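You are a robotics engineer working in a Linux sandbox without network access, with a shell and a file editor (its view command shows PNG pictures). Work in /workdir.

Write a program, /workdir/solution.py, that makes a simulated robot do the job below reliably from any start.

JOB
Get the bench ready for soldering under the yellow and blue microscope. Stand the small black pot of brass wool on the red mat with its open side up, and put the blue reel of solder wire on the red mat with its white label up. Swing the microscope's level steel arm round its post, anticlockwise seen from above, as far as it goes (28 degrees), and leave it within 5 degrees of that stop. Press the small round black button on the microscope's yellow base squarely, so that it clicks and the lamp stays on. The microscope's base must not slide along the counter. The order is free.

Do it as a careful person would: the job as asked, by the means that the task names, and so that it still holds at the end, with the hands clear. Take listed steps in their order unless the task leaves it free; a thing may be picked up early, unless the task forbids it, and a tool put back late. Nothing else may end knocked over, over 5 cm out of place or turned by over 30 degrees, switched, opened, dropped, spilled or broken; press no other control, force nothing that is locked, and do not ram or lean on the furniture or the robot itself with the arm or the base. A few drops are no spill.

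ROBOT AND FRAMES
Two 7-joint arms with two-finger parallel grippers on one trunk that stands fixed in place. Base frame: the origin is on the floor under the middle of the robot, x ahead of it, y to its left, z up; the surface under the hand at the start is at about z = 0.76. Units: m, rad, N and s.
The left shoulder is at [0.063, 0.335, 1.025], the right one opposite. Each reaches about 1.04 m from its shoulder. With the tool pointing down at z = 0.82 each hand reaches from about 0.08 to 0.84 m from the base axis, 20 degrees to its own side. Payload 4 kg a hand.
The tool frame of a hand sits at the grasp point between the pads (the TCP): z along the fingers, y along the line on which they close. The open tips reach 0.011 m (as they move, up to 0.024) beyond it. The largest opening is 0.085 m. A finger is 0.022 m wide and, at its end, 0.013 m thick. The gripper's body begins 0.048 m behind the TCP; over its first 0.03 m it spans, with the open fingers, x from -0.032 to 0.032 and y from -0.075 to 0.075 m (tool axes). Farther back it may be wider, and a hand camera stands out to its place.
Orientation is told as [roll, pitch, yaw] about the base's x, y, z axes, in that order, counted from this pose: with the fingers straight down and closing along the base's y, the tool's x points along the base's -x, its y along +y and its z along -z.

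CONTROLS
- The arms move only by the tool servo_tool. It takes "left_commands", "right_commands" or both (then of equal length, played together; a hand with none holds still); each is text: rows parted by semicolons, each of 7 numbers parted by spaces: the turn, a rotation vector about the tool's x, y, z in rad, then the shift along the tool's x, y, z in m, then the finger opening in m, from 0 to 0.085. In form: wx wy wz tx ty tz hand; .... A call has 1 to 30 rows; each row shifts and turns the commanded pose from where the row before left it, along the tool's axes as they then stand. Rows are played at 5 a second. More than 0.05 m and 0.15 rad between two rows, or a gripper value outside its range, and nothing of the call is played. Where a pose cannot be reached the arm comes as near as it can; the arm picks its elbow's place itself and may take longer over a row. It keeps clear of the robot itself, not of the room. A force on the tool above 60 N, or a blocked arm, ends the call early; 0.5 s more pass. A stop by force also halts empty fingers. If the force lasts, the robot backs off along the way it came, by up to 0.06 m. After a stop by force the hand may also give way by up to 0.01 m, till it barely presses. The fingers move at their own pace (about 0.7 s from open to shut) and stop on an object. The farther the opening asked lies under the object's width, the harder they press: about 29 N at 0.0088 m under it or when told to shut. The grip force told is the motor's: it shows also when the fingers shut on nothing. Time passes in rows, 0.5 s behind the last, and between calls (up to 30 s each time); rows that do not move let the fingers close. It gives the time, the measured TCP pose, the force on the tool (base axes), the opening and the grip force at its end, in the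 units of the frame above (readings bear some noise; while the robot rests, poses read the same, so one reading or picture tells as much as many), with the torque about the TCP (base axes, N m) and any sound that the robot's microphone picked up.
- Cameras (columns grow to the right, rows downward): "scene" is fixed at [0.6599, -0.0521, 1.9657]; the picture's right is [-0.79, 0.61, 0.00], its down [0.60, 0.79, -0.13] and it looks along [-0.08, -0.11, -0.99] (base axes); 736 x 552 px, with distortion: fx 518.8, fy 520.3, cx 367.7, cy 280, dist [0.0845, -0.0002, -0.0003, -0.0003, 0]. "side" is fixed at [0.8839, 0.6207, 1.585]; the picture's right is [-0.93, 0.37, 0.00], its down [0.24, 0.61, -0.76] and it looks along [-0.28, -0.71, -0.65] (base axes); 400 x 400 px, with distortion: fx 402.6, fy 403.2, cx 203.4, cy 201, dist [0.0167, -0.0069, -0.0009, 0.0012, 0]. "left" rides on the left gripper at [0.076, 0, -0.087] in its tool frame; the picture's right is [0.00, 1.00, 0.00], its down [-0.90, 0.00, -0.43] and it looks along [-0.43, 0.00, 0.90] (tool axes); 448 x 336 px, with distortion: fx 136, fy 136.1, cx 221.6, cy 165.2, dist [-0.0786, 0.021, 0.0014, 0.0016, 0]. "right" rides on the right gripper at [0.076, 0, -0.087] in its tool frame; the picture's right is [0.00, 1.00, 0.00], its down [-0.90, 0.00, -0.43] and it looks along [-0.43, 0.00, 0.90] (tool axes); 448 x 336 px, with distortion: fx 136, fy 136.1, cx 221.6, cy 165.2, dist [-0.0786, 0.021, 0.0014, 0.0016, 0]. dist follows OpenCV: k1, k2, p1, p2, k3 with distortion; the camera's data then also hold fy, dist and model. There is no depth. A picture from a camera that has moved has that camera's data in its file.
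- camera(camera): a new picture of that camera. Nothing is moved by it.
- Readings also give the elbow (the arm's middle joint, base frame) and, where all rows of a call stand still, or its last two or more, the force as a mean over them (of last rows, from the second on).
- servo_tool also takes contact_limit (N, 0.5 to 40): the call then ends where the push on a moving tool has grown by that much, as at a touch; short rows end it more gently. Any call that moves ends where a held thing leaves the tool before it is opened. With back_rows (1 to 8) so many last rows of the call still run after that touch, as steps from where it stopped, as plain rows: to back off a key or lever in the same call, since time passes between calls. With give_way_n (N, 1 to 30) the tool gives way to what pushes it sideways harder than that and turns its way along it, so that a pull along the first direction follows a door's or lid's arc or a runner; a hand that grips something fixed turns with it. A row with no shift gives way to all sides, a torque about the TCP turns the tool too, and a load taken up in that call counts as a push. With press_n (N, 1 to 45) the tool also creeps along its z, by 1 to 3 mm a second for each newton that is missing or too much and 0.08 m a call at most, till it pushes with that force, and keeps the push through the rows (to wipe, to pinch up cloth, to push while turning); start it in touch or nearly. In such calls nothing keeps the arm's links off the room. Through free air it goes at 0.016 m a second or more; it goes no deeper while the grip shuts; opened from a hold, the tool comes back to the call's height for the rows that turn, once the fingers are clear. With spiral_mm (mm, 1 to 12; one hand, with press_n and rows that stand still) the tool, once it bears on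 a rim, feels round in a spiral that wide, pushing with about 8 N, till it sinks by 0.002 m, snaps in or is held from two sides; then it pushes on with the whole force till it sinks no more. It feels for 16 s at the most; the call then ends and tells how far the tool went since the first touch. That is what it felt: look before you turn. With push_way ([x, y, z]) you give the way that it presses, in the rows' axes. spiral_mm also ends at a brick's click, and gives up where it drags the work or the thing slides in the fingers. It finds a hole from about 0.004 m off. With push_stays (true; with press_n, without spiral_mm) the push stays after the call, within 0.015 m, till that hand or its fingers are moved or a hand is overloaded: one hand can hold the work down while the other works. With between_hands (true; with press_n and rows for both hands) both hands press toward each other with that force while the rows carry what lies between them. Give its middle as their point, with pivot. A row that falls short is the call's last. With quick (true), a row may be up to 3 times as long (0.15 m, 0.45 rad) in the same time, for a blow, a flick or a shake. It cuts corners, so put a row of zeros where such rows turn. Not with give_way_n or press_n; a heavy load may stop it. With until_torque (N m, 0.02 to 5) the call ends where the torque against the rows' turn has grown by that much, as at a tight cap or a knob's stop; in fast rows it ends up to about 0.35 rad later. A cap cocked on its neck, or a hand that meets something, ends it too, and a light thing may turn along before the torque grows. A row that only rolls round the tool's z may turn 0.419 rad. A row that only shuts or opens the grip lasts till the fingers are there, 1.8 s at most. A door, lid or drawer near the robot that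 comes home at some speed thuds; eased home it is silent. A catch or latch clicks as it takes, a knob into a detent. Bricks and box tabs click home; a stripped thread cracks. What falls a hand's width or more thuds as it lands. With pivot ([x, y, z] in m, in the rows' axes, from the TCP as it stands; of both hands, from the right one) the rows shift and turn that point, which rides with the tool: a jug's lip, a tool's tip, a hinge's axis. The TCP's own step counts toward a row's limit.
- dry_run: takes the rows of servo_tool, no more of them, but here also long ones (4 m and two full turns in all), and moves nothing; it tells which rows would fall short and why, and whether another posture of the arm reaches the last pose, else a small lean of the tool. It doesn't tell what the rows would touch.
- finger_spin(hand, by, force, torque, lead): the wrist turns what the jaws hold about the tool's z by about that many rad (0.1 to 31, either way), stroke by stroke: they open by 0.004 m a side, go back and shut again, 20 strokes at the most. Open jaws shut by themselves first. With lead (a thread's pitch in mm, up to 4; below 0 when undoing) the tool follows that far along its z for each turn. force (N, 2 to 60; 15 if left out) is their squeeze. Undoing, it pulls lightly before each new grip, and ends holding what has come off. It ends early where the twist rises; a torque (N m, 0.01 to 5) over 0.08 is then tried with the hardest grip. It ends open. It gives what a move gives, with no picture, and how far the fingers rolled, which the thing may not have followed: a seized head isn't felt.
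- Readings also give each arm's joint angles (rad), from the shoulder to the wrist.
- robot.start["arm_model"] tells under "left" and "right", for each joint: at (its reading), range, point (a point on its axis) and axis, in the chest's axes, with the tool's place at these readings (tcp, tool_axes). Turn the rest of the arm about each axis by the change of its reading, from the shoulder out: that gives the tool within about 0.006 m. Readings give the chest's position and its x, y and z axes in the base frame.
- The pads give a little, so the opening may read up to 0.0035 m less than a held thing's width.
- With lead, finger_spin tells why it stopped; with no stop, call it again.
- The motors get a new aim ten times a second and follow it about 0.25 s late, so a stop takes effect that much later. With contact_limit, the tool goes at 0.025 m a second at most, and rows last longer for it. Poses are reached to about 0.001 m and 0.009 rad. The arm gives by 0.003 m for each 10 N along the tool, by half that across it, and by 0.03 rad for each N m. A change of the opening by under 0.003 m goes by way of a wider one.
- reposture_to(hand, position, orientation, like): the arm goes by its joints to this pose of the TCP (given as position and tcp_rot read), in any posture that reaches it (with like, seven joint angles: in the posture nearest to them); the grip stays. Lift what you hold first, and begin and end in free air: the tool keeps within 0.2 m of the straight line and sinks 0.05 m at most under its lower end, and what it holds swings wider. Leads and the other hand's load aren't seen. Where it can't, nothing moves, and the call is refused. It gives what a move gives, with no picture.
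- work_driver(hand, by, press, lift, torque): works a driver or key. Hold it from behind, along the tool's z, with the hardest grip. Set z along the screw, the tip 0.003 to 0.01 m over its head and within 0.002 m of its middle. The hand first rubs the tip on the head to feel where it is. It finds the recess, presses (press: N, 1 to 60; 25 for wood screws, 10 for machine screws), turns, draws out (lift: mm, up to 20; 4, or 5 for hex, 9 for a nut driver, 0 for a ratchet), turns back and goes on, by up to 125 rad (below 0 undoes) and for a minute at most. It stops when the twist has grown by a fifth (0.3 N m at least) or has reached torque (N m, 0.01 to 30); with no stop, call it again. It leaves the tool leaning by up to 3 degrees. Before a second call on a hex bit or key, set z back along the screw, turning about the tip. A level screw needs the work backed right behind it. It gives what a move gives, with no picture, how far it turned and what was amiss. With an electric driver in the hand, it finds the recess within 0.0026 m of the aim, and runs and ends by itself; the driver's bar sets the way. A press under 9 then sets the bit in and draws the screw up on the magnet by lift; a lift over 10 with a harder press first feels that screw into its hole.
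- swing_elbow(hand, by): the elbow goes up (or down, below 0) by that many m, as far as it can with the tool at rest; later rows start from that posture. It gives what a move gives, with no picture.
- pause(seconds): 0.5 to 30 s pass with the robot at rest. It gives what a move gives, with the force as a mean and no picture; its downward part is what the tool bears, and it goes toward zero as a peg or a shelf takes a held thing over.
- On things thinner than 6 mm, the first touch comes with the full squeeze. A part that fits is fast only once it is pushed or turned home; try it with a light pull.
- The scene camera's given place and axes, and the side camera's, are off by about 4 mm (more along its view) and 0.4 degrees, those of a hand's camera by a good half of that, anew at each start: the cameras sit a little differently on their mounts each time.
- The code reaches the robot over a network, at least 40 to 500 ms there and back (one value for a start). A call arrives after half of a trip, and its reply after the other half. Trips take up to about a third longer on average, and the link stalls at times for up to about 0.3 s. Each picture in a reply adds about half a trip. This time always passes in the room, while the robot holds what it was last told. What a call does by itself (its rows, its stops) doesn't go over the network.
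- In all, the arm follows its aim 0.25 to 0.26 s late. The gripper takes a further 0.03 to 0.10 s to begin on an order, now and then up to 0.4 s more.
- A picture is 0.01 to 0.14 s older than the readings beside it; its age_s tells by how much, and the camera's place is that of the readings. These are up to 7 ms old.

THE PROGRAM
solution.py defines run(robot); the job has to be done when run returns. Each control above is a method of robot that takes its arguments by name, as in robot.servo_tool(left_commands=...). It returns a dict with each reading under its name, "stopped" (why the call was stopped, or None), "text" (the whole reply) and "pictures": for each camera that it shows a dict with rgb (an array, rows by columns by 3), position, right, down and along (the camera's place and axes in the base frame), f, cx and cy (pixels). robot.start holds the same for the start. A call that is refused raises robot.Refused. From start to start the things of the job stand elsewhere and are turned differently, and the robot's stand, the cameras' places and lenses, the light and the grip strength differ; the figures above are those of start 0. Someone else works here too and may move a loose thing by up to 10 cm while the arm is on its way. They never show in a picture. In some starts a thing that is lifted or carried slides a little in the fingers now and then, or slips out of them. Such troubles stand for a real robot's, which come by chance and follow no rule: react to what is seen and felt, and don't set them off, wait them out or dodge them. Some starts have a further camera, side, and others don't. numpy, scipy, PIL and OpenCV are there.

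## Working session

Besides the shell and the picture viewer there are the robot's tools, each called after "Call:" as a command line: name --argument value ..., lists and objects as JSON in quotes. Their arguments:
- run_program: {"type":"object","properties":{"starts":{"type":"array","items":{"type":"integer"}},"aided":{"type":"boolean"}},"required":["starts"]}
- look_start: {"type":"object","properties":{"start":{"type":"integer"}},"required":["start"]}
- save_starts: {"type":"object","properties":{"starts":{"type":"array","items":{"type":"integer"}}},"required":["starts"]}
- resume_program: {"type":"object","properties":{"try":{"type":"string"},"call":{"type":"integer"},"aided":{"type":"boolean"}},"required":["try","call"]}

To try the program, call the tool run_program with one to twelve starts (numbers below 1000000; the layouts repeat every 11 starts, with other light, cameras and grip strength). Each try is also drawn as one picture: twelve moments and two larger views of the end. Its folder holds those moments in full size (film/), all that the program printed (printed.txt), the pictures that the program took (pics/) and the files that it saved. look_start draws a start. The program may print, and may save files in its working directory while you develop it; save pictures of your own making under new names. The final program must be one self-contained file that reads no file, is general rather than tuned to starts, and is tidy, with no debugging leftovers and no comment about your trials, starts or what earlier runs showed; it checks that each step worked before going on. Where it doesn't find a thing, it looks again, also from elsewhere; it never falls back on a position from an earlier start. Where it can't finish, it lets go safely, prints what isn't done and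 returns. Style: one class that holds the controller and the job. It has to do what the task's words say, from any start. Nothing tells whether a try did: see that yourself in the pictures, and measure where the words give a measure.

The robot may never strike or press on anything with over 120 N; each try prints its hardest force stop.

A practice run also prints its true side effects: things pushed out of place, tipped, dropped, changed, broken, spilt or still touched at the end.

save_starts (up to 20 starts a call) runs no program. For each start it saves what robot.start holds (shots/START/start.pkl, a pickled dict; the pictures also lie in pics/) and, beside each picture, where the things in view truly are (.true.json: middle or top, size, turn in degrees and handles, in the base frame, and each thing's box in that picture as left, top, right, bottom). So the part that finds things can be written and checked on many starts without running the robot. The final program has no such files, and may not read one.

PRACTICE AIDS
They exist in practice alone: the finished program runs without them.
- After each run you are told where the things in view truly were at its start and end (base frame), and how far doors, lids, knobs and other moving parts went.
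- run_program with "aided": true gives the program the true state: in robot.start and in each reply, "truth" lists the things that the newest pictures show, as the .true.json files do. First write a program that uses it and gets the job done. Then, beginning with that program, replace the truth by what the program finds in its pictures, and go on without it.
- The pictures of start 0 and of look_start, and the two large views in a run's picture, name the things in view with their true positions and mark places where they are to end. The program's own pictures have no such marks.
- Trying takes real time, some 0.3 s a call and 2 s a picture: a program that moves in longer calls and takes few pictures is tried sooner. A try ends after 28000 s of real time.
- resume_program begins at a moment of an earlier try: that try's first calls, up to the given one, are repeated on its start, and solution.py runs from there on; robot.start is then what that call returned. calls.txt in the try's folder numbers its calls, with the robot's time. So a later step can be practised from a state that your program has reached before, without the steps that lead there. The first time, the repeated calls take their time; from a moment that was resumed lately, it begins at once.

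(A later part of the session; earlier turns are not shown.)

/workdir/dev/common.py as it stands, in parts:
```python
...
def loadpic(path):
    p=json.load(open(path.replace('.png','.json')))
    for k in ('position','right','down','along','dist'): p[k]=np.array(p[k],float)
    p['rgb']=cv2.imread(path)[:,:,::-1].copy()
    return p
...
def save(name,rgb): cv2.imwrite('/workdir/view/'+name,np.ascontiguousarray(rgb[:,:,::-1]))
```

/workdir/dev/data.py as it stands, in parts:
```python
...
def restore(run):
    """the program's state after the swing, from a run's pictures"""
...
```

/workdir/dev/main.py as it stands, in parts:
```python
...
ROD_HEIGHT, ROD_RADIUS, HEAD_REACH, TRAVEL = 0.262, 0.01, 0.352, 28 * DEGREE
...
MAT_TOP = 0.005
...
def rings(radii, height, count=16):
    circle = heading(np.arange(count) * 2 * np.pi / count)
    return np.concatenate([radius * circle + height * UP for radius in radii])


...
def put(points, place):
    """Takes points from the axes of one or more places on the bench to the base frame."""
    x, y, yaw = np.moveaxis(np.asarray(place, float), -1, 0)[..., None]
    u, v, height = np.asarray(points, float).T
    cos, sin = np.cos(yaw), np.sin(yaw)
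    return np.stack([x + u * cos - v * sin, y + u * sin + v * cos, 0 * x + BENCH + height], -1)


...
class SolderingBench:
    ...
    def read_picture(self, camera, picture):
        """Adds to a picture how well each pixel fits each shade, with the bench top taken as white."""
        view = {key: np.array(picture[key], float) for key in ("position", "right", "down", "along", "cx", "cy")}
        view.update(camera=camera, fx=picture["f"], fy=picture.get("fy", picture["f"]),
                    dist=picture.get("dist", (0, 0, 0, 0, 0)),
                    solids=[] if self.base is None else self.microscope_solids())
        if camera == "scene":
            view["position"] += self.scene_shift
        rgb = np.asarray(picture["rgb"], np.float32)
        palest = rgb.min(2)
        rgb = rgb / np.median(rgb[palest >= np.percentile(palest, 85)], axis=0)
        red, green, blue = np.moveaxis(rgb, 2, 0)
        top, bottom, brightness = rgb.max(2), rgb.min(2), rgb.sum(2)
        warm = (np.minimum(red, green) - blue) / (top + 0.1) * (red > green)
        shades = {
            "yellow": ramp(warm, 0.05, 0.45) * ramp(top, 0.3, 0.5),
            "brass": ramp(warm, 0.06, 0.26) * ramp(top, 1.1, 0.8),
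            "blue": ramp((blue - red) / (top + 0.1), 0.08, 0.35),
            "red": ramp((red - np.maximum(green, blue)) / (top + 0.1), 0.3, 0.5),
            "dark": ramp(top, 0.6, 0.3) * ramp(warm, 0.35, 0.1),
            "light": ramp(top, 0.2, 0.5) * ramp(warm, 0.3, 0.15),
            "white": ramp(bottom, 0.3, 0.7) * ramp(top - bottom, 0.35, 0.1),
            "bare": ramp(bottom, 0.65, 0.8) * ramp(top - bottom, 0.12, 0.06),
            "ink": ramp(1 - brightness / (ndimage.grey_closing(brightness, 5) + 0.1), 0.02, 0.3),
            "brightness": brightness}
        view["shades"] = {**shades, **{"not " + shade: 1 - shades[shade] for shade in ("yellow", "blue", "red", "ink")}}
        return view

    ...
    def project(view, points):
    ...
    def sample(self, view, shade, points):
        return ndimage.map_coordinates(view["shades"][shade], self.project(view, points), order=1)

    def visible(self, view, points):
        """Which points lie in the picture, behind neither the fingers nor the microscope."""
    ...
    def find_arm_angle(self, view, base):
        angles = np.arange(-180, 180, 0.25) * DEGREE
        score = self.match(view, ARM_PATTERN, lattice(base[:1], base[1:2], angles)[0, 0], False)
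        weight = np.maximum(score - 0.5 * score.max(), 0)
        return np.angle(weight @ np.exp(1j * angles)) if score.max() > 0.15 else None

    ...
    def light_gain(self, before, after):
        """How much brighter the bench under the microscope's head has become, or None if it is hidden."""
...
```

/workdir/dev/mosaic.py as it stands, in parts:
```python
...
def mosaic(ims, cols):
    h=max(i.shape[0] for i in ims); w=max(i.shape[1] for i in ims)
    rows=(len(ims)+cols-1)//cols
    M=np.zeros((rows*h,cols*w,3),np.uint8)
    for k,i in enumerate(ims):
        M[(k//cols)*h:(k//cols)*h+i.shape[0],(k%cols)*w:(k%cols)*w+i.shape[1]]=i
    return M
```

Call:
run_program --starts '[31,32,34,35,36,37]'

```text
start 31: the program ran to its end; ended at 644 s after 296 calls; force stops 0; side effects: none; picture: runs/019_start31/film.png
truly, at the start (base frame, m): brass wool pot middle [0.413, -0.3, 0.774], turned -43.0 degrees; red silicone mat middle [0.887, 0.164, 0.764], turned 90.0 degrees; solder reel middle [0.363, 0.077, 0.771], turned 76.0 degrees; microscope arm middle [0.724, -0.073, 1.021], turned to 0.0 degrees (shut 0.0, open 28.0); microscope lamp key middle [0.59, -0.075, 0.783], slid to -0.0 (shut 0.0, open 0.002); microscope stand middle [0.65, -0.135, 0.93], turned 90.0 degrees; stock bottle cap middle [0.52, -0.385, 0.894], turned 90.0 degrees; brass wool middle [0.413, -0.3, 0.779], slid to -0.0 (shut 0.0, open 0.011)
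truly, at the end (base frame, m): brass wool pot middle [0.826, 0.08, 0.779], turned 21.0 degrees; red silicone mat middle [0.887, 0.164, 0.764], turned 90.0 degrees; solder reel middle [0.897, 0.072, 0.776], turned 157.0 degrees; microscope arm middle [0.674, -0.032, 1.021], turned to 23.7 degrees (shut 0.0, open 28.0); microscope lamp key middle [0.59, -0.075, 0.783], slid to -0.0 (shut 0.0, open 0.002); microscope stand middle [0.65, -0.135, 0.93], turned 90.0 degrees; stock bottle cap middle [0.52, -0.385, 0.894], turned 90.0 degrees
truly, parts that move: microscope arm turns from 0 (shut) to 28 (open) degrees: 0 at the start, 0 to 28 on the way, 23.7 at the end; microscope lamp key slides from 0 (shut) to 2 (open) mm: -0 at the start, -0 to 1.2 on the way, -0 at the end; brass wool slides from 0 (shut) to 11 (open) mm: -0 at the start, -0 to -0 on the way, -0 at the end; meter dial turns from 0 (shut) to 90 (open) degrees: 0 at the start, 0 to 0 on the way, 0 at the end; focus knob turns from 0 (shut) to 300 (open) degrees: -0 at the start, -0 to -0 on the way, -0 at the end; microscope head slides from 0 (shut) to 40 (open) mm: -0 at the start, -0 to -0 on the way, -0 at the end; holder's sprung jaw slides from 0 (shut) to 36 (open) mm: 2.7 at the start, 2.7 to 2.7 on the way, 2.7 at the end; steel tweezers arm turns from 0 (shut) to 6 (open) degrees: 0 at the start, 0 to 0 on the way, 0 at the end
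Done: switching the lamp on.
Done: swinging the microscope's arm.
Done: putting the reel of solder on the mat.
Done: putting the pot of brass wool on the mat.
Done: taking the hands clear.

start 32: the program ran to its end; ended at 559 s after 250 calls; force stops 0; side effects: none; picture: runs/019_start32/film.png
truly, at the start (base frame, m): brass wool pot middle [0.385, -0.386, 0.774], turned 35.0 degrees; red silicone mat middle [0.937, 0.064, 0.764], turned 90.0 degrees; solder reel middle [0.294, 0.061, 0.771], turned -102.0 degrees; microscope arm middle [0.773, -0.173, 1.021], turned to 0.0 degrees (shut 0.0, open 28.0); microscope lamp key middle [0.64, -0.175, 0.783], slid to -0.0 (shut 0.0, open 0.002); microscope stand middle [0.7, -0.235, 0.93], turned 90.0 degrees
truly, at the end (base frame, m): brass wool pot middle [0.876, -0.021, 0.779], turned 133.0 degrees; red silicone mat middle [0.937, 0.064, 0.764], turned 90.0 degrees; solder reel middle [0.952, -0.028, 0.776], turned 178.0 degrees; microscope arm middle [0.724, -0.132, 1.021], turned to 23.7 degrees (shut 0.0, open 28.0); microscope lamp key middle [0.64, -0.175, 0.783], slid to -0.0 (shut 0.0, open 0.002); microscope stand middle [0.7, -0.235, 0.93], turned 90.0 degrees; stock bottle cap middle [0.57, -0.485, 0.894], turned 90.0 degrees
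truly, parts that move: microscope arm turns from 0 (shut) to 28 (open) degrees: 0 at the start, 0 to 28 on the way, 23.7 at the end; microscope lamp key slides from 0 (shut) to 2 (open) mm: -0 at the start, -0 to 1.2 on the way, -0 at the end; brass wool slides from 0 (shut) to 11 (open) mm: -0 at the start, -0 to -0 on the way, -0 at the end; meter dial turns from 0 (shut) to 90 (open) degrees: 0 at the start, 0 to 0 on the way, 0 at the end; focus knob turns from 0 (shut) to 300 (open) degrees: -0 at the start, -0 to -0 on the way, -0 at the end; holder's sprung jaw slides from 0 (shut) to 36 (open) mm: 2.7 at the start, 2.7 to 2.7 on the way, 2.7 at the end; microscope head slides from 0 (shut) to 40 (open) mm: -0 at the start, -0 to -0 on the way, -0 at the end; steel tweezers arm turns from 0 (shut) to 6 (open) degrees: 0 at the start, 0 to 0 on the way, 0 at the end
Done: switching the lamp on.
Done: swinging the microscope's arm.
Done: putting the reel of solder on the mat.
Done: putting the pot of brass wool on the mat.
Done: taking the hands clear.

start 34: the program ran to its end; ended at 496 s after 211 calls; force stops 0; side effects: none; picture: runs/019_start34/film.png
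truly, at the start (base frame, m): brass wool pot middle [0.473, -0.351, 0.774], turned -78.0 degrees; red silicone mat middle [0.887, 0.014, 0.764], turned 90.0 degrees; solder reel middle [0.319, -0.378, 0.771], turned -39.0 degrees; microscope arm middle [0.724, -0.223, 1.021], turned to 0.0 degrees (shut 0.0, open 28.0); microscope lamp key middle [0.59, -0.225, 0.783], slid to -0.0 (shut 0.0, open 0.002); microscope stand middle [0.65, -0.285, 0.93], turned 90.0 degrees
truly, at the end (base frame, m): brass wool pot middle [0.828, -0.068, 0.779], turned 6.0 degrees; red silicone mat middle [0.887, 0.014, 0.764], turned 90.0 degrees; solder reel middle [0.9, -0.081, 0.776], turned 166.0 degrees; microscope arm middle [0.674, -0.182, 1.021], turned to 23.7 degrees (shut 0.0, open 28.0); microscope lamp key middle [0.59, -0.225, 0.783], slid to -0.0 (shut 0.0, open 0.002); microscope stand middle [0.65, -0.285, 0.93], turned 90.0 degrees; stock bottle cap middle [0.52, -0.535, 0.894], turned 90.0 degrees; alcohol stock bottle middle [0.52, -0.535, 0.829], turned 90.0 degrees; screen warmer plug middle [0.53, 0.595, 0.801], turned 90.0 degrees
truly, parts that move: microscope arm turns from 0 (shut) to 28 (open) degrees: 0 at the start, 0 to 28 on the way, 23.7 at the end; microscope lamp key slides from 0 (shut) to 2 (open) mm: -0 at the start, -0 to 1.2 on the way, -0 at the end; brass wool slides from 0 (shut) to 11 (open) mm: -0 at the start, -0 to -0 on the way, -0 at the end; meter dial turns from 0 (shut) to 90 (open) degrees: 0 at the start, 0 to 0 on the way, 0 at the end; focus knob turns from 0 (shut) to 300 (open) degrees: -0 at the start, -0 to -0 on the way, -0 at the end; microscope head slides from 0 (shut) to 40 (open) mm: -0 at the start, -0 to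 -0 on the way, -0 at the end; holder's sprung jaw slides from 0 (shut) to 36 (open) mm: 2.7 at the start, 2.7 to 2.7 on the way, 2.7 at the end; steel tweezers arm turns from 0 (shut) to 6 (open) degrees: 0 at the start, 0 to 0 on the way, 0 at the end
NOT done: switching the lamp on: neither arm can safely reach the button.
Done: swinging the microscope's arm.
Done: putting the reel of solder on the mat.
Done: putting the pot of brass wool on the mat.
Done: taking the hands clear.

start 35: the program ran to its end; ended at 466 s after 221 calls; force stops 0; side effects: none; picture: runs/019_start35/film.png
truly, at the start (base frame, m): brass wool pot middle [0.408, -0.343, 0.774], turned -179.0 degrees; red silicone mat middle [0.887, 0.064, 0.764], turned 90.0 degrees; solder reel middle [0.383, 0.091, 0.771], turned -172.0 degrees; microscope arm middle [0.724, -0.173, 1.021], turned to 0.0 degrees (shut 0.0, open 28.0); microscope lamp key middle [0.59, -0.175, 0.783], slid to -0.0 (shut 0.0, open 0.002); microscope stand middle [0.65, -0.235, 0.93], turned 90.0 degrees; stock bottle cap middle [0.52, -0.485, 0.894], turned 90.0 degrees; brass wool middle [0.408, -0.343, 0.779], slid to -0.0 (shut 0.0, open 0.011); alcohol stock bottle middle [0.52, -0.485, 0.829], turned 90.0 degrees; glass wash dish middle [0.519, -0.39, 0.775], turned 90.0 degrees
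truly, at the end (base frame, m): brass wool pot middle [0.826, -0.016, 0.779], turned -88.0 degrees; red silicone mat middle [0.887, 0.064, 0.764], turned 90.0 degrees; solder reel middle [0.903, -0.027, 0.776], turned 158.0 degrees; microscope arm middle [0.674, -0.132, 1.021], turned to 23.7 degrees (shut 0.0, open 28.0); microscope lamp key middle [0.59, -0.175, 0.783], slid to -0.0 (shut 0.0, open 0.002); microscope stand middle [0.65, -0.235, 0.93], turned 90.0 degrees; stock bottle cap middle [0.52, -0.485, 0.894], turned 90.0 degrees
truly, parts that move: microscope arm turns from 0 (shut) to 28 (open) degrees: 0 at the start, 0 to 28 on the way, 23.7 at the end; microscope lamp key slides from 0 (shut) to 2 (open) mm: -0 at the start, -0 to 1.2 on the way, -0 at the end; brass wool slides from 0 (shut) to 11 (open) mm: -0 at the start, -0 to -0 on the way, -0 at the end; meter dial turns from 0 (shut) to 90 (open) degrees: 0 at the start, 0 to 0 on the way, 0 at the end; focus knob turns from 0 (shut) to 300 (open) degrees: -0 at the start, -0 to -0 on the way, -0 at the end; holder's sprung jaw slides from 0 (shut) to 36 (open) mm: 2.7 at the start, 2.7 to 2.7 on the way, 2.7 at the end; microscope head slides from 0 (shut) to 40 (open) mm: -0 at the start, -0 to -0 on the way, -0 at the end; steel tweezers arm turns from 0 (shut) to 6 (open) degrees: 0 at the start, 0 to 0 on the way, 0 at the end
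NOT done: switching the lamp on: neither arm can safely reach the button.
Done: swinging the microscope's arm.
Done: putting the reel of solder on the mat.
Done: putting the pot of brass wool on the mat.
Done: taking the hands clear.

start 36: the program ran to its end; ended at 507 s after 237 calls; force stops 0; side effects: none; picture: runs/019_start36/film.png
truly, at the start (base frame, m): brass wool pot middle [0.351, -0.118, 0.774], turned -11.0 degrees; red silicone mat middle [0.937, 0.114, 0.764], turned 90.0 degrees; solder reel middle [0.468, -0.192, 0.771], turned 98.0 degrees; microscope arm middle [0.774, -0.123, 1.021], turned to 0.0 degrees (shut 0.0, open 28.0); microscope lamp key middle [0.64, -0.125, 0.783], slid to -0.0 (shut 0.0, open 0.002); microscope stand middle [0.7, -0.185, 0.93], turned 90.0 degrees; stock bottle cap middle [0.57, -0.435, 0.894], turned 90.0 degrees; brass wool middle [0.351, -0.118, 0.779], slid to -0.0 (shut 0.0, open 0.011); alcohol stock bottle middle [0.57, -0.435, 0.829], turned 90.0 degrees
truly, at the end (base frame, m): brass wool pot middle [0.876, 0.03, 0.779], turned -88.0 degrees; red silicone mat middle [0.937, 0.114, 0.764], turned 90.0 degrees; solder reel middle [0.95, 0.023, 0.776], turned 167.0 degrees; microscope arm middle [0.724, -0.082, 1.021], turned to 23.7 degrees (shut 0.0, open 28.0); microscope lamp key middle [0.64, -0.125, 0.783], slid to -0.0 (shut 0.0, open 0.002); microscope stand middle [0.7, -0.185, 0.93], turned 90.0 degrees; stock bottle cap middle [0.57, -0.435, 0.894], turned 90.0 degrees
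truly, parts that move: microscope arm turns from 0 (shut) to 28 (open) degrees: 0 at the start, 0 to 28 on the way, 23.7 at the end; microscope lamp key slides from 0 (shut) to 2 (open) mm: -0 at the start, -0 to 1.2 on the way, -0 at the end; brass wool slides from 0 (shut) to 11 (open) mm: -0 at the start, -0 to -0 on the way, -0 at the end; meter dial turns from 0 (shut) to 90 (open) degrees: 0 at the start, 0 to 0 on the way, 0 at the end; focus knob turns from 0 (shut) to 300 (open) degrees: -0 at the start, -0 to -0 on the way, -0 at the end; holder's sprung jaw slides from 0 (shut) to 36 (open) mm: 2.7 at the start, 2.7 to 2.7 on the way, 2.7 at the end; microscope head slides from 0 (shut) to 40 (open) mm: -0 at the start, -0 to -0 on the way, -0 at the end; steel tweezers arm turns from 0 (shut) to 6 (open) degrees: 0 at the start, 0 to 0 on the way, 0 at the end
Done: switching the lamp on.
Done: swinging the microscope's arm.
Done: putting the reel of solder on the mat.
Done: putting the pot of brass wool on the mat.
Done: taking the hands clear.

start 37: the program ran to its end; ended at 479 s after 199 calls; force stops 0; side effects: none; picture: runs/019_start37/film.png
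truly, at the start (base frame, m): brass wool pot middle [0.419, -0.213, 0.774], turned 132.0 degrees; red silicone mat middle [0.887, 0.164, 0.764], turned 90.0 degrees; solder reel middle [0.425, 0.029, 0.771], turned 30.0 degrees; microscope arm middle [0.723, -0.073, 1.021], turned to 0.0 degrees (shut 0.0, open 28.0); microscope lamp key middle [0.59, -0.075, 0.783], slid to -0.0 (shut 0.0, open 0.002); microscope stand middle [0.65, -0.135, 0.93], turned 90.0 degrees; stock bottle cap middle [0.52, -0.385, 0.894], turned 90.0 degrees; brass wool middle [0.419, -0.213, 0.779], slid to -0.0 (shut 0.0, open 0.011)
truly, at the end (base frame, m): brass wool pot middle [0.826, 0.08, 0.779], turned -167.0 degrees; red silicone mat middle [0.887, 0.164, 0.764], turned 90.0 degrees; solder reel middle [0.9, 0.071, 0.776], turned 162.0 degrees; microscope arm middle [0.674, -0.032, 1.021], turned to 23.7 degrees (shut 0.0, open 28.0); microscope lamp key middle [0.59, -0.075, 0.783], slid to -0.0 (shut 0.0, open 0.002); microscope stand middle [0.65, -0.135, 0.93], turned 90.0 degrees; stock bottle cap middle [0.52, -0.385, 0.894], turned 90.0 degrees
truly, parts that move: microscope arm turns from 0 (shut) to 28 (open) degrees: 0 at the start, 0 to 28 on the way, 23.7 at the end; microscope lamp key slides from 0 (shut) to 2 (open) mm: -0 at the start, -0 to 1.3 on the way, -0 at the end; brass wool slides from 0 (shut) to 11 (open) mm: -0 at the start, -0 to -0 on the way, -0 at the end; meter dial turns from 0 (shut) to 90 (open) degrees: 0 at the start, 0 to 0 on the way, 0 at the end; focus knob turns from 0 (shut) to 300 (open) degrees: -0 at the start, -0 to -0 on the way, -0 at the end; microscope head slides from 0 (shut) to 40 (open) mm: -0 at the start, -0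 to -0 on the way, -0 at the end; holder's sprung jaw slides from 0 (shut) to 36 (open) mm: 2.7 at the start, 2.7 to 2.7 on the way, 2.7 at the end; steel tweezers arm turns from 0 (shut) to 6 (open) degrees: 0 at the start, 0 to 0 on the way, 0 at the end
NOT done: switching the lamp on: neither arm can safely reach the button.
Done: swinging the microscope's arm.
Done: putting the reel of solder on the mat.
Done: putting the pot of brass wool on the mat.
Done: taking the hands clear.
```

```bash
cd /workdir; for s in 31 32 34 35 36 37; do echo == $s; grep -n -i "click" runs/019_start$s/calls.txt | cut -c1-250; done; head -c 2500 runs/019_start34/calls.txt; ls runs/019_start34/pics | grep scene | grep png | tr '\n' ' '; cat dev/pics.py; cat dev/fake.py; cat dev/data.py
```

```text
== 31
== 32
== 34
== 35
== 36
== 37
1 3.1 s reposture_to
2 5.5 s reposture_to
3 7.9 s reposture_to
4 10.2 s reposture_to
5 11.2 s servo_tool
6 14.1 s reposture_to
7 16.2 s reposture_to
8 18.3 s reposture_to
9 20.4 s reposture_to
10 21.4 s servo_tool
11 21.6 s camera
12 28.4 s reposture_to
13 31.0 s reposture_to
14 32.0 s servo_tool
15 33.2 s pause
16 33.5 s camera
17 37.1 s reposture_to
18 38.9 s reposture_to
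19 40.8 s reposture_to
20 41.9 s servo_tool
21 42.1 s camera
22 46.8 s reposture_to
23 49.5 s reposture_to
24 52.4 s reposture_to
25 55.1 s reposture_to
26 56.1 s servo_tool
27 58.3 s servo_tool
28 60.7 s servo_tool
29 61.9 s pause
30 62.2 s camera
31 64.2 s servo_tool
32 65.8 s servo_tool
33 70.7 s servo_tool
34 72.2 s servo_tool
35 76.4 s servo_tool
36 78.3 s servo_tool
37 81.5 s reposture_to
38 83.5 s reposture_to
39 86.0 s reposture_to
40 87.0 s servo_tool
41 87.3 s camera
42 88.0 s camera
43 91.9 s reposture_to
44 93.8 s reposture_to
45 94.7 s servo_tool
46 96.7 s servo_tool
47 100.2 s servo_tool
48 101.5 s pause
49 108.2 s servo_tool
50 112.0 s servo_tool
51 113.0 s servo_tool
52 114.3 s pause
53 115.2 s servo_tool
54 116.5 s pause
55 117.5 s servo_tool
56 118.7 s pause
57 119.7 s servo_tool
58 121.0 s pause
59 122.0 s servo_tool
60 123.2 s pause
61 124.2 s servo_tool
62 125.5 s pause
63 126.4 s servo_tool
64 127.7 s pause
65 128.8 s servo_tool
66 130.0 s pause
67 131.0 s servo_tool
68 132.3 s pause
69 133.3 s servo_tool
70 134.6 s pause
71 134.9 s camera
72 137.8 s servo_tool
73 141.4 s servo_tool
74 142.9 s servo_tool
75 146.2 s reposture_to
76 148.2 s reposture_to
77 149.2 s servo_tool
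78 149.4 s camera
79 154.5 s pause
80 154.8 s camera
81 159.9 s pause
82 160.2 s camera
83 165.3 s pause
84 165.6 s camera
85 166.2 s camera
86 166.8 s camera
87 169.0 s camera
88 180.2 s reposture_to
89 182.1 s reposture_to
90 183.1 s servo_tool
91 187.1 s servo_tool
92 188.3 s pause
93 188.6 s camera
94 190.1 s servo_tool
95 192.6 s servo_tool
96 196.2 s reposture_to
97 198.1 s reposture_to
98 199.0 s servo_tool
99 199.3 s camera
100 214.6 s reposture_to
101 216.7 s reposture_to
102 217.6 s servo_tool
103 220.8 s servo_tool
104 222.1 s pause
105 222.3 s camera
106 223.9 s servo_tool
107 228.2 s servo_tool
108 229.8 s servo_tool
109 230.8 s servo_tool
110 235.6 s servo_tool
111 237.0 s servo_tool
112 238.4 s servo_tool
113 239.3 s servo_tool
114 240.8 s servo_tool
115 242.9 s servo_tool
116 244.2 s pause
117 244.5 s camera
118 246.1 s servo_tool
119 248.6 s servo_tool
120 252.4 s reposture_to
12000_scene.png 014_scene.png 026_scene.png 052_scene.png 053_scene.png 089_scene.png 097_scene.png 099_scene.png 101_scene.png 103_scene.png 104_scene.png 105_scene.png 106_scene.png 120_scene.png 148_scene.png 196_scene.png 197_scene.png 242_scene.png 243_scene.png 244_scene.png 245_scene.png 246_scene.png import sys
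from common import *
run=sys.argv[1]; cols=int(sys.argv[2]); sc=float(sys.argv[3]); ims=[]
names=sys.argv[4:]
if len(names)==1 and not names[0][0].isdigit(): names=[os.path.basename(f)[:-4] for f in sorted(glob.glob(glob.glob(f'/workdir/runs/{run}*')[0]+f'/pics/*_{names[0]}.png'))]
for n in names:
    f=glob.glob(f'/workdir/runs/{run}*/pics/{n}*.png')[0]
    im=cv2.resize(cv2.imread(f)[:,:,::-1],None,fx=sc,fy=sc,interpolation=cv2.INTER_CUBIC).copy()
    cv2.putText(im,os.path.basename(f)[:-4],(4,16),0,0.55,(255,255,0),2); ims.append(im)
save('a.png',mosaic(ims,cols))
import sys, time; sys.path.insert(0,'/workdir')
from common import *
import solution as S
from solution import *
class Fake:
    class Refused(Exception): pass
    def __init__(s,d): s.start=d
def make(s):
    d,T=load(s); b=SolderingBench(Fake(d)); return b,d,T
def truth_xy(T):
    r=T['solder reel']; y=np.radians(r['yaw'])
    return {'pot of brass wool':np.array(T['brass wool pot']['centre'][:2]),'reel of solder':np.array(r['centre'][:2])+0.013*np.array([np.cos(y),np.sin(y)])}
from fake import *
import re
def pics_with(name, runs):
    """(run, picture file, camera, xy) for each 'score' line of this thing in a hand picture"""
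    out=[]
    for run in runs:
        calls=[l.split() for l in open(f'{run}/calls.txt')]
        cams=[float(c[1]) for c in calls if c[3]=='camera']
        files=[f for f in sorted(glob.glob(f'{run}/pics/*.png')) if not os.path.basename(f).startswith('000')]
        if len(cams)!=len(files): print('mismatch',run,len(cams),len(files)); continue
        for l in open(f'{run}/printed.txt'):
            m=re.match(rf'\s+score {name} (\w+) ([\d.]+) \[\s*([-\d.]+)\s+([-\d.]+)\s*\] ([\d.]+)',l)
            if m and m[1]!='scene':
                i=np.argmin(np.abs(np.array(cams)-float(m[5])-0.2)); out.append((run,files[i],m[1],np.array([float(m[3]),float(m[4])])))
    return out
def bench_for(run):
    s=int(run.split('start')[-1]); b,d,T=make(s%11)
    b.base=np.array([*(np.array(T['microscope stand']['centre'][:2])-(0.05,0.035)),0]); b.arm_angle=np.radians(62)
    rel=b.map_points[...,:2]-b.base[:2]; b.mat=((rel>(0.191,0.21))&(rel<(0.384,0.458))).all(-1)
    return b,T
def restore(run):
    """the program's state after the swing, from a run's pictures"""
    b,T=bench_for(run); tb=b.base.copy(); b.base=None
    F=sorted(glob.glob(run+'/pics/*_scene.png')); v=b.read_picture('scene',loadpic(F[1])); rough=b.find_base(v); b.base=rough; b.arm_angle=b.find_arm_angle(v,rough)
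    b.close_view=b.read_picture('right',loadpic(sorted(glob.glob(run+'/pics/*_right.png'))[1])); b.base=b.find_base(b.close_view,rough)
    b.scene_shift=(put([PLATE_MIDDLE],b.base)-put([PLATE_MIDDLE],rough))[0]
    R=sorted(glob.glob(run+'/pics/*_right.png'))[3]; after=[f for f in F if os.path.basename(f)<os.path.basename(R)][-1]
    b.arm_angle=np.radians(62); view=b.read_picture('scene',loadpic(after)); b.note_mat(b.chart([b.close_view,view],'red',MAT_TOP))
    return b,T,view,loadpic(after),F
LAYOUT_RUNS=['/workdir/runs/'+r for r in '010_start0 011_start1 013_start2 011_start3 011_start4 013_start5 014_start6 013_start7 014_start8 014_start9 014_start10'.split()]
```

```bash
cd /workdir/dev; cat > t_lamp2.py <<'EOF'
from data import *
for run in sorted(glob.glob('/workdir/runs/019_*')+glob.glob('/workdir/runs/018_*')):
    b,T,view,pic,F=restore(run)
    b.arm_angle=b.find_arm_angle(view,b.base)
    lit=b.read_picture('scene',pic)
    out=[]
    for f in F:
        v=b.read_picture('scene',loadpic(f))
        g=b.light_gain(lit,v)
        out.append(f"{os.path.basename(f)[:3]}:{g:.3f}" if g else f"{os.path.basename(f)[:3]}:None")
    print(run[-11:],' '.join(out))
EOF
python t_lamp2.py; tail -22 /workdir/runs/019_start34/calls.txt; python pics.py 019_start34 2 1 026 052 105 245
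```

```text
018_start26 000:0.874 014:0.873 029:0.872 055:0.892 056:0.892 093:0.955 101:0.999 103:0.999 105:1.000 107:0.999 108:1.000 109:0.999 110:1.000 128:0.999 161:1.000 215:0.999 216:0.998 265:0.998 266:0.999 267:0.999 268:0.999 269:0.999
018_start27 000:0.865 014:0.868 025:0.870 052:0.933 053:0.935 072:0.999 081:0.998 083:0.999 085:1.000 087:1.000 088:1.000 089:0.999 090:1.000 105:0.999 135:0.998 186:0.999 187:1.000 237:0.992 238:0.994 239:0.992 240:0.992 241:0.993
018_start28 000:0.857 014:0.859 026:0.857 052:0.984 053:0.980 091:0.992 099:0.998 101:0.999 103:0.999 105:1.000 106:0.999 107:0.999 108:1.000 122:0.999 154:0.999 197:0.999 249:0.999 250:0.998 301:0.965 302:0.961 303:0.970 304:0.965 305:0.964
018_start29 000:0.907 017:0.907 033:0.910 060:0.961 061:0.963 096:0.995 104:0.998 106:1.000 108:1.000 110:1.000 111:1.000 112:1.000 113:1.000 128:1.000 158:1.000 211:1.000 212:1.000 263:1.000 264:1.000 265:1.000 266:1.000 267:1.000
018_start30 000:0.841 015:0.843 032:0.842 059:0.963 060:0.962 102:0.996 110:1.000 112:1.001 114:1.000 116:1.000 117:1.000 118:1.000 119:1.000 138:0.999 174:1.000 225:1.001 226:1.000 274:0.968 275:0.973 276:0.972 277:0.971 278:0.971
018_start33 000:0.861 014:0.862 027:0.863 055:0.992 056:0.996 086:0.976 095:1.002 097:1.000 099:1.001 101:0.999 102:0.997 103:0.999 104:1.000 119:1.000 153:1.000 206:0.996 207:0.999 255:0.998 256:0.998 257:0.997 258:0.997 259:0.998
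019_start31 000:0.859 015:0.860 029:0.854 056:0.980 057:0.974 085:0.992 093:0.998 095:1.000 097:1.001 099:1.001 100:1.000 101:1.001 102:1.000 121:1.001 154:1.000 182:1.001 216:0.999 259:1.001 260:1.002 293:1.000 335:0.972 336:0.975 337:0.975 338:0.973 339:0.977
019_start32 000:0.845 014:0.845 025:0.849 051:0.966 052:0.968 090:0.979 099:0.994 101:0.997 103:0.999 105:1.000 106:1.000 107:1.001 108:1.000 127:0.998 165:0.997 209:1.000 210:0.999 245:0.996 285:0.954 286:0.958 287:0.955 288:0.957 289:0.961
019_start34 000:0.862 014:0.860 026:0.858 052:1.019 053:1.014 089:0.985 097:1.001 099:1.002 101:0.999 103:0.999 104:1.000 105:1.001 106:1.000 120:1.001 148:1.000 196:1.001 197:0.999 242:0.880 243:0.878 244:0.879 245:0.880 246:0.878
019_start35 000:0.866 014:0.869 028:0.873 054:1.025 055:1.023 092:0.987 100:1.001 102:1.002 104:1.001 106:1.000 107:1.001 108:1.000 109:1.000 128:1.004 160:1.002 207:0.999 208:0.999 253:0.806 254:0.809 255:0.813 256:0.808 257:0.811
019_start36 000:0.858 014:0.859 028:0.854 055:0.968 056:0.970 080:0.985 088:0.996 090:0.999 092:1.000 094:1.001 095:1.000 096:1.000 097:1.000 112:1.002 142:1.000 189:1.002 190:1.001 227:1.000 271:0.980 272:0.981 273:0.975 274:0.976 275:0.974
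019_start37 000:0.850 016:0.846 030:0.845 057:0.997 058:0.993 077:0.979 085:0.995 087:1.000 089:0.999 091:0.999 092:0.999 093:1.001 094:1.000 113:0.999 144:1.000 188:0.998 189:0.997 230:0.923 231:0.919 232:0.918 233:0.924 234:0.924
190 447.1 s servo_tool
191 448.7 s servo_tool
192 453.6 s servo_tool
193 454.9 s pause
194 455.2 s camera
195 456.6 s servo_tool
196 463.3 s servo_tool
197 468.7 s servo_tool
198 471.2 s servo_tool
199 472.4 s servo_tool
200 476.0 s reposture_to
201 478.5 s reposture_to
202 480.9 s reposture_to
203 483.7 s reposture_to
204 486.8 s reposture_to
205 489.6 s reposture_to
206 490.6 s servo_tool
207 490.9 s camera
208 491.5 s camera
209 492.2 s camera
210 492.8 s camera
211 495.8 s camera
```

View /workdir/view/a.png

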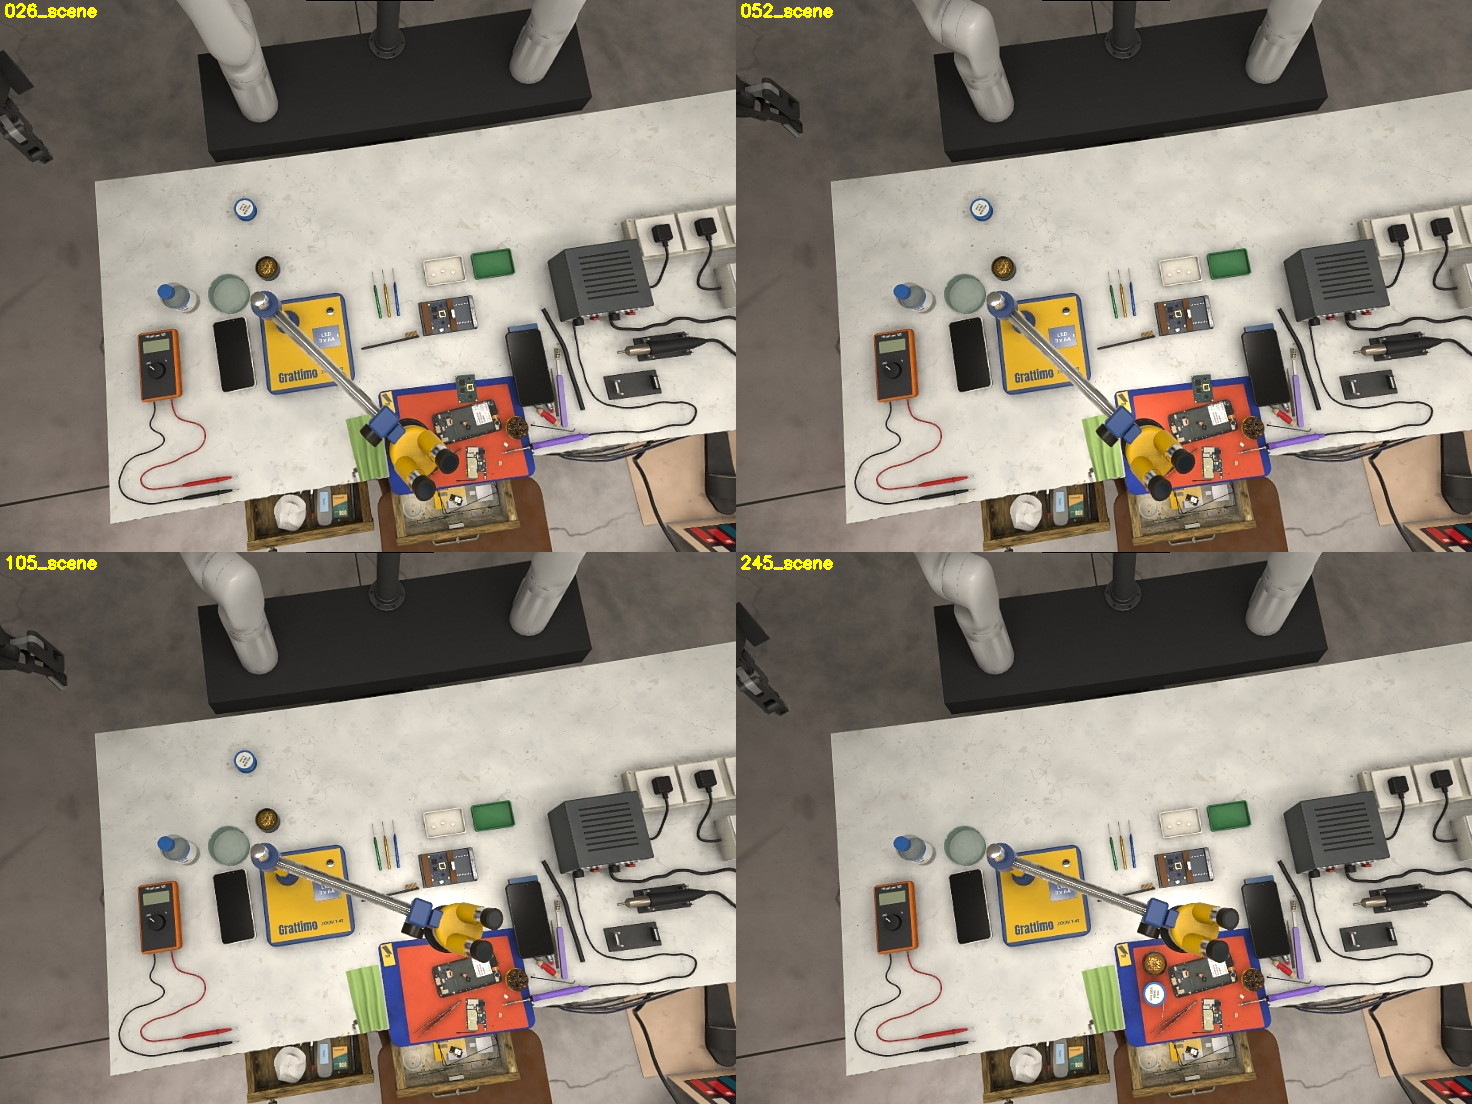

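```bash
cd /workdir/dev; cat > t_lamp3.py <<'EOF'
from data import *
ims=[]
for run in ['/workdir/runs/019_start34','/workdir/runs/019_start35','/workdir/runs/019_start37']:
    b,T,view,pic,F=restore(run)
    b.arm_angle=b.find_arm_angle(view,b.base)
    lit=b.read_picture('scene',pic)
    pts=put(rings(np.linspace(0.01, 0.075, 8), MAT_TOP, 32) + (HEAD_REACH, 0, 0), (*b.base[:2], b.arm_angle))
    r,c=b.project(lit,pts); vis=b.visible(lit,pts)
    r0,c0=int(r.mean())-70,int(c.mean())-80
    for k,p in enumerate((loadpic(F[2]),pic,loadpic(F[-1]),loadpic(F[-1]))):
        im=cv2.resize(np.pad(p['rgb'],((0,100),(0,100),(0,0)))[r0:r0+140,c0:c0+160],None,fx=2.4,fy=2.4,interpolation=cv2.INTER_CUBIC).copy()
        if k==3:
            for a,bb in zip(r[vis],c[vis]): cv2.circle(im,(int((bb-c0)*2.4),int((a-r0)*2.4)),2,(0,255,0),-1)
        ims.append(im)
save('a.png',mosaic(ims,4))
EOF
python t_lamp3.py
```

```text
(no output)
```

View /workdir/view/a.png

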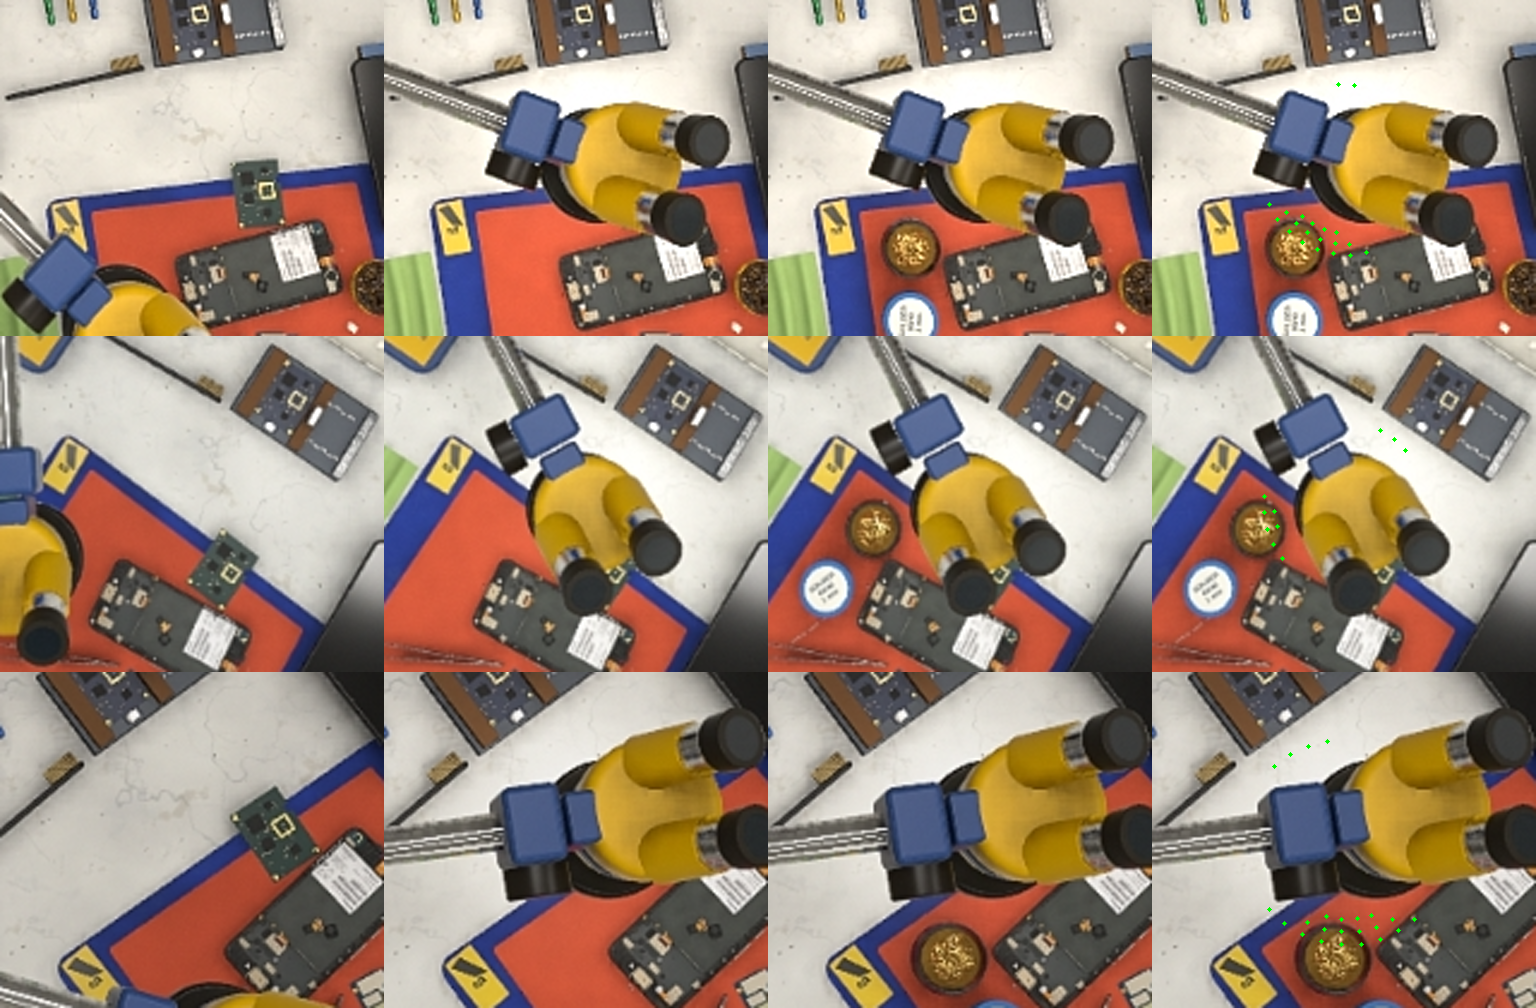

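```bash
cd /workdir/dev; cat > t_lamp4.py <<'EOF'
from data import *
np.set_printoptions(precision=3,suppress=True,linewidth=200)
edges=np.arange(0.04,0.27,0.02)
print(edges)
for run in sorted(glob.glob('/workdir/runs/019_*')+glob.glob('/workdir/runs/018_*')):
    b,T,view,pic,F=restore(run)
    swung=b.find_arm_angle(view,b.base)
    v=b.read_picture('scene',loadpic(F[2])); a0=b.find_arm_angle(v,b.base)
    for label,ang,p0,p1 in (('press',a0,loadpic(F[2]),loadpic(F[3])),('swung',swung,loadpic(F[2]),pic)):
        b.arm_angle=a0; v0=b.read_picture('scene',p0); b.arm_angle=ang; v1=b.read_picture('scene',p1)
        head=put([(HEAD_REACH,0,0)],(*b.base[:2],ang))[0,:2]
        d=np.linalg.norm(b.map_points[...,:2]-head,axis=2)
        out=[];n=[]
        for lo,hi in zip(edges[:-1],edges[1:]):
            P=b.map_points[(d>=lo)&(d<hi)]
            P=P[b.visible(v0,P)&b.visible(v1,P)]
            n.append(len(P)); out.append(np.median(b.sample(v1,'brightness',P)/b.sample(v0,'brightness',P)) if len(P) else np.nan)
        print(run[-11:],label,np.array(out),n[:4])
EOF
python t_lamp4.py
```

```text
[0.04 0.06 0.08 0.1  0.12 0.14 0.16 0.18 0.2  0.22 0.24 0.26]
018_start26 press [1.368 1.286 1.207 1.135 1.089 1.061 1.044 1.032 1.018 1.011 1.006] [216, 337, 437, 548]
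018_start26 swung [1.177 1.144 1.111 1.079 1.049 1.041 1.031 1.018 1.01  1.001 0.998] [119, 257, 374, 504]
018_start27 press [1.565 1.332 1.226 1.146 1.09  1.064 1.042 1.034 1.023 1.018 1.016] [144, 241, 343, 509]
018_start27 swung [1.157 1.117 1.102 1.074 1.047 1.037 1.036 1.037 1.03  1.019 1.011] [59, 70, 126, 194]
018_start28 press [  nan 1.22  1.192 1.115 1.074 1.054 1.038 1.034 1.021 1.018 1.015] [0, 21, 333, 690]
018_start28 swung [1.197 1.16  1.054 1.037 1.033 1.038 1.017 1.007 1.013 1.014 1.01 ] [105, 189, 197, 276]
018_start29 press [1.342 1.277 1.213 1.133 1.091 1.066 1.043 1.032 1.019 1.013 1.007] [260, 369, 489, 603]
018_start29 swung [1.134 1.11  1.098 1.086 1.064 1.048 1.039 1.013 1.01  1.005 0.998] [241, 355, 464, 589]
018_start30 press [1.461 1.344 1.203 1.123 1.068 1.055 1.043 1.032 1.022 1.016 1.012] [34, 147, 319, 580]
018_start30 swung [1.225 1.144 1.069 1.059 1.043 1.03  1.024 1.024 1.023 1.02  1.013] [117, 139, 148, 294]
018_start33 press [1.31  1.239 1.186 1.116 1.086 1.064 1.04  1.032 1.018 1.015 1.011] [61, 184, 306, 508]
018_start33 swung [  nan 1.181 1.16  1.093 1.065 1.055 1.03  1.018 1.014 1.011 1.01 ] [0, 104, 315, 474]
019_start31 press [  nan 1.328 1.188 1.109 1.067 1.047 1.034 1.029 1.014 1.012 1.009] [0, 60, 292, 611]
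019_start31 swung [1.202 1.153 1.059 1.04  1.032 1.035 1.016 1.011 1.014 1.014 1.01 ] [130, 148, 174, 231]
019_start32 press [1.402 1.305 1.193 1.126 1.082 1.061 1.042 1.032 1.016 1.017 1.013] [39, 152, 379, 617]
019_start32 swung [1.206 1.18  1.078 1.056 1.038 1.027 1.028 1.023 1.017 1.011 1.009] [108, 175, 204, 372]
019_start34 press [1.268 1.24  1.185 1.118 1.082 1.061 1.042 1.034 1.018 1.015 1.012] [11, 135, 353, 600]
019_start34 swung [1.195 1.171 1.127 1.065 1.049 1.043 1.029 1.017 1.013 1.012 1.009] [28, 140, 317, 453]
019_start35 press [1.293 1.229 1.172 1.111 1.079 1.055 1.039 1.033 1.016 1.012 1.012] [64, 184, 300, 501]
019_start35 swung [  nan 1.165 1.145 1.082 1.051 1.042 1.024 1.015 1.008 1.006 1.007] [0, 90, 309, 465]
019_start36 press [1.403 1.29  1.189 1.123 1.078 1.056 1.037 1.028 1.016 1.01  1.006] [77, 226, 469, 629]
019_start36 swung [1.201 1.142 1.096 1.06  1.039 1.04  1.031 1.022 1.017 1.014 1.006] [124, 217, 316, 410]
019_start37 press [1.282 1.245 1.19  1.122 1.085 1.063 1.045 1.03  1.017 1.013 1.006] [11, 155, 438, 627]
019_start37 swung [1.2   1.176 1.121 1.064 1.036 1.029 1.011 1.005 1.004 1.002 0.996] [20, 172, 416, 465]
```

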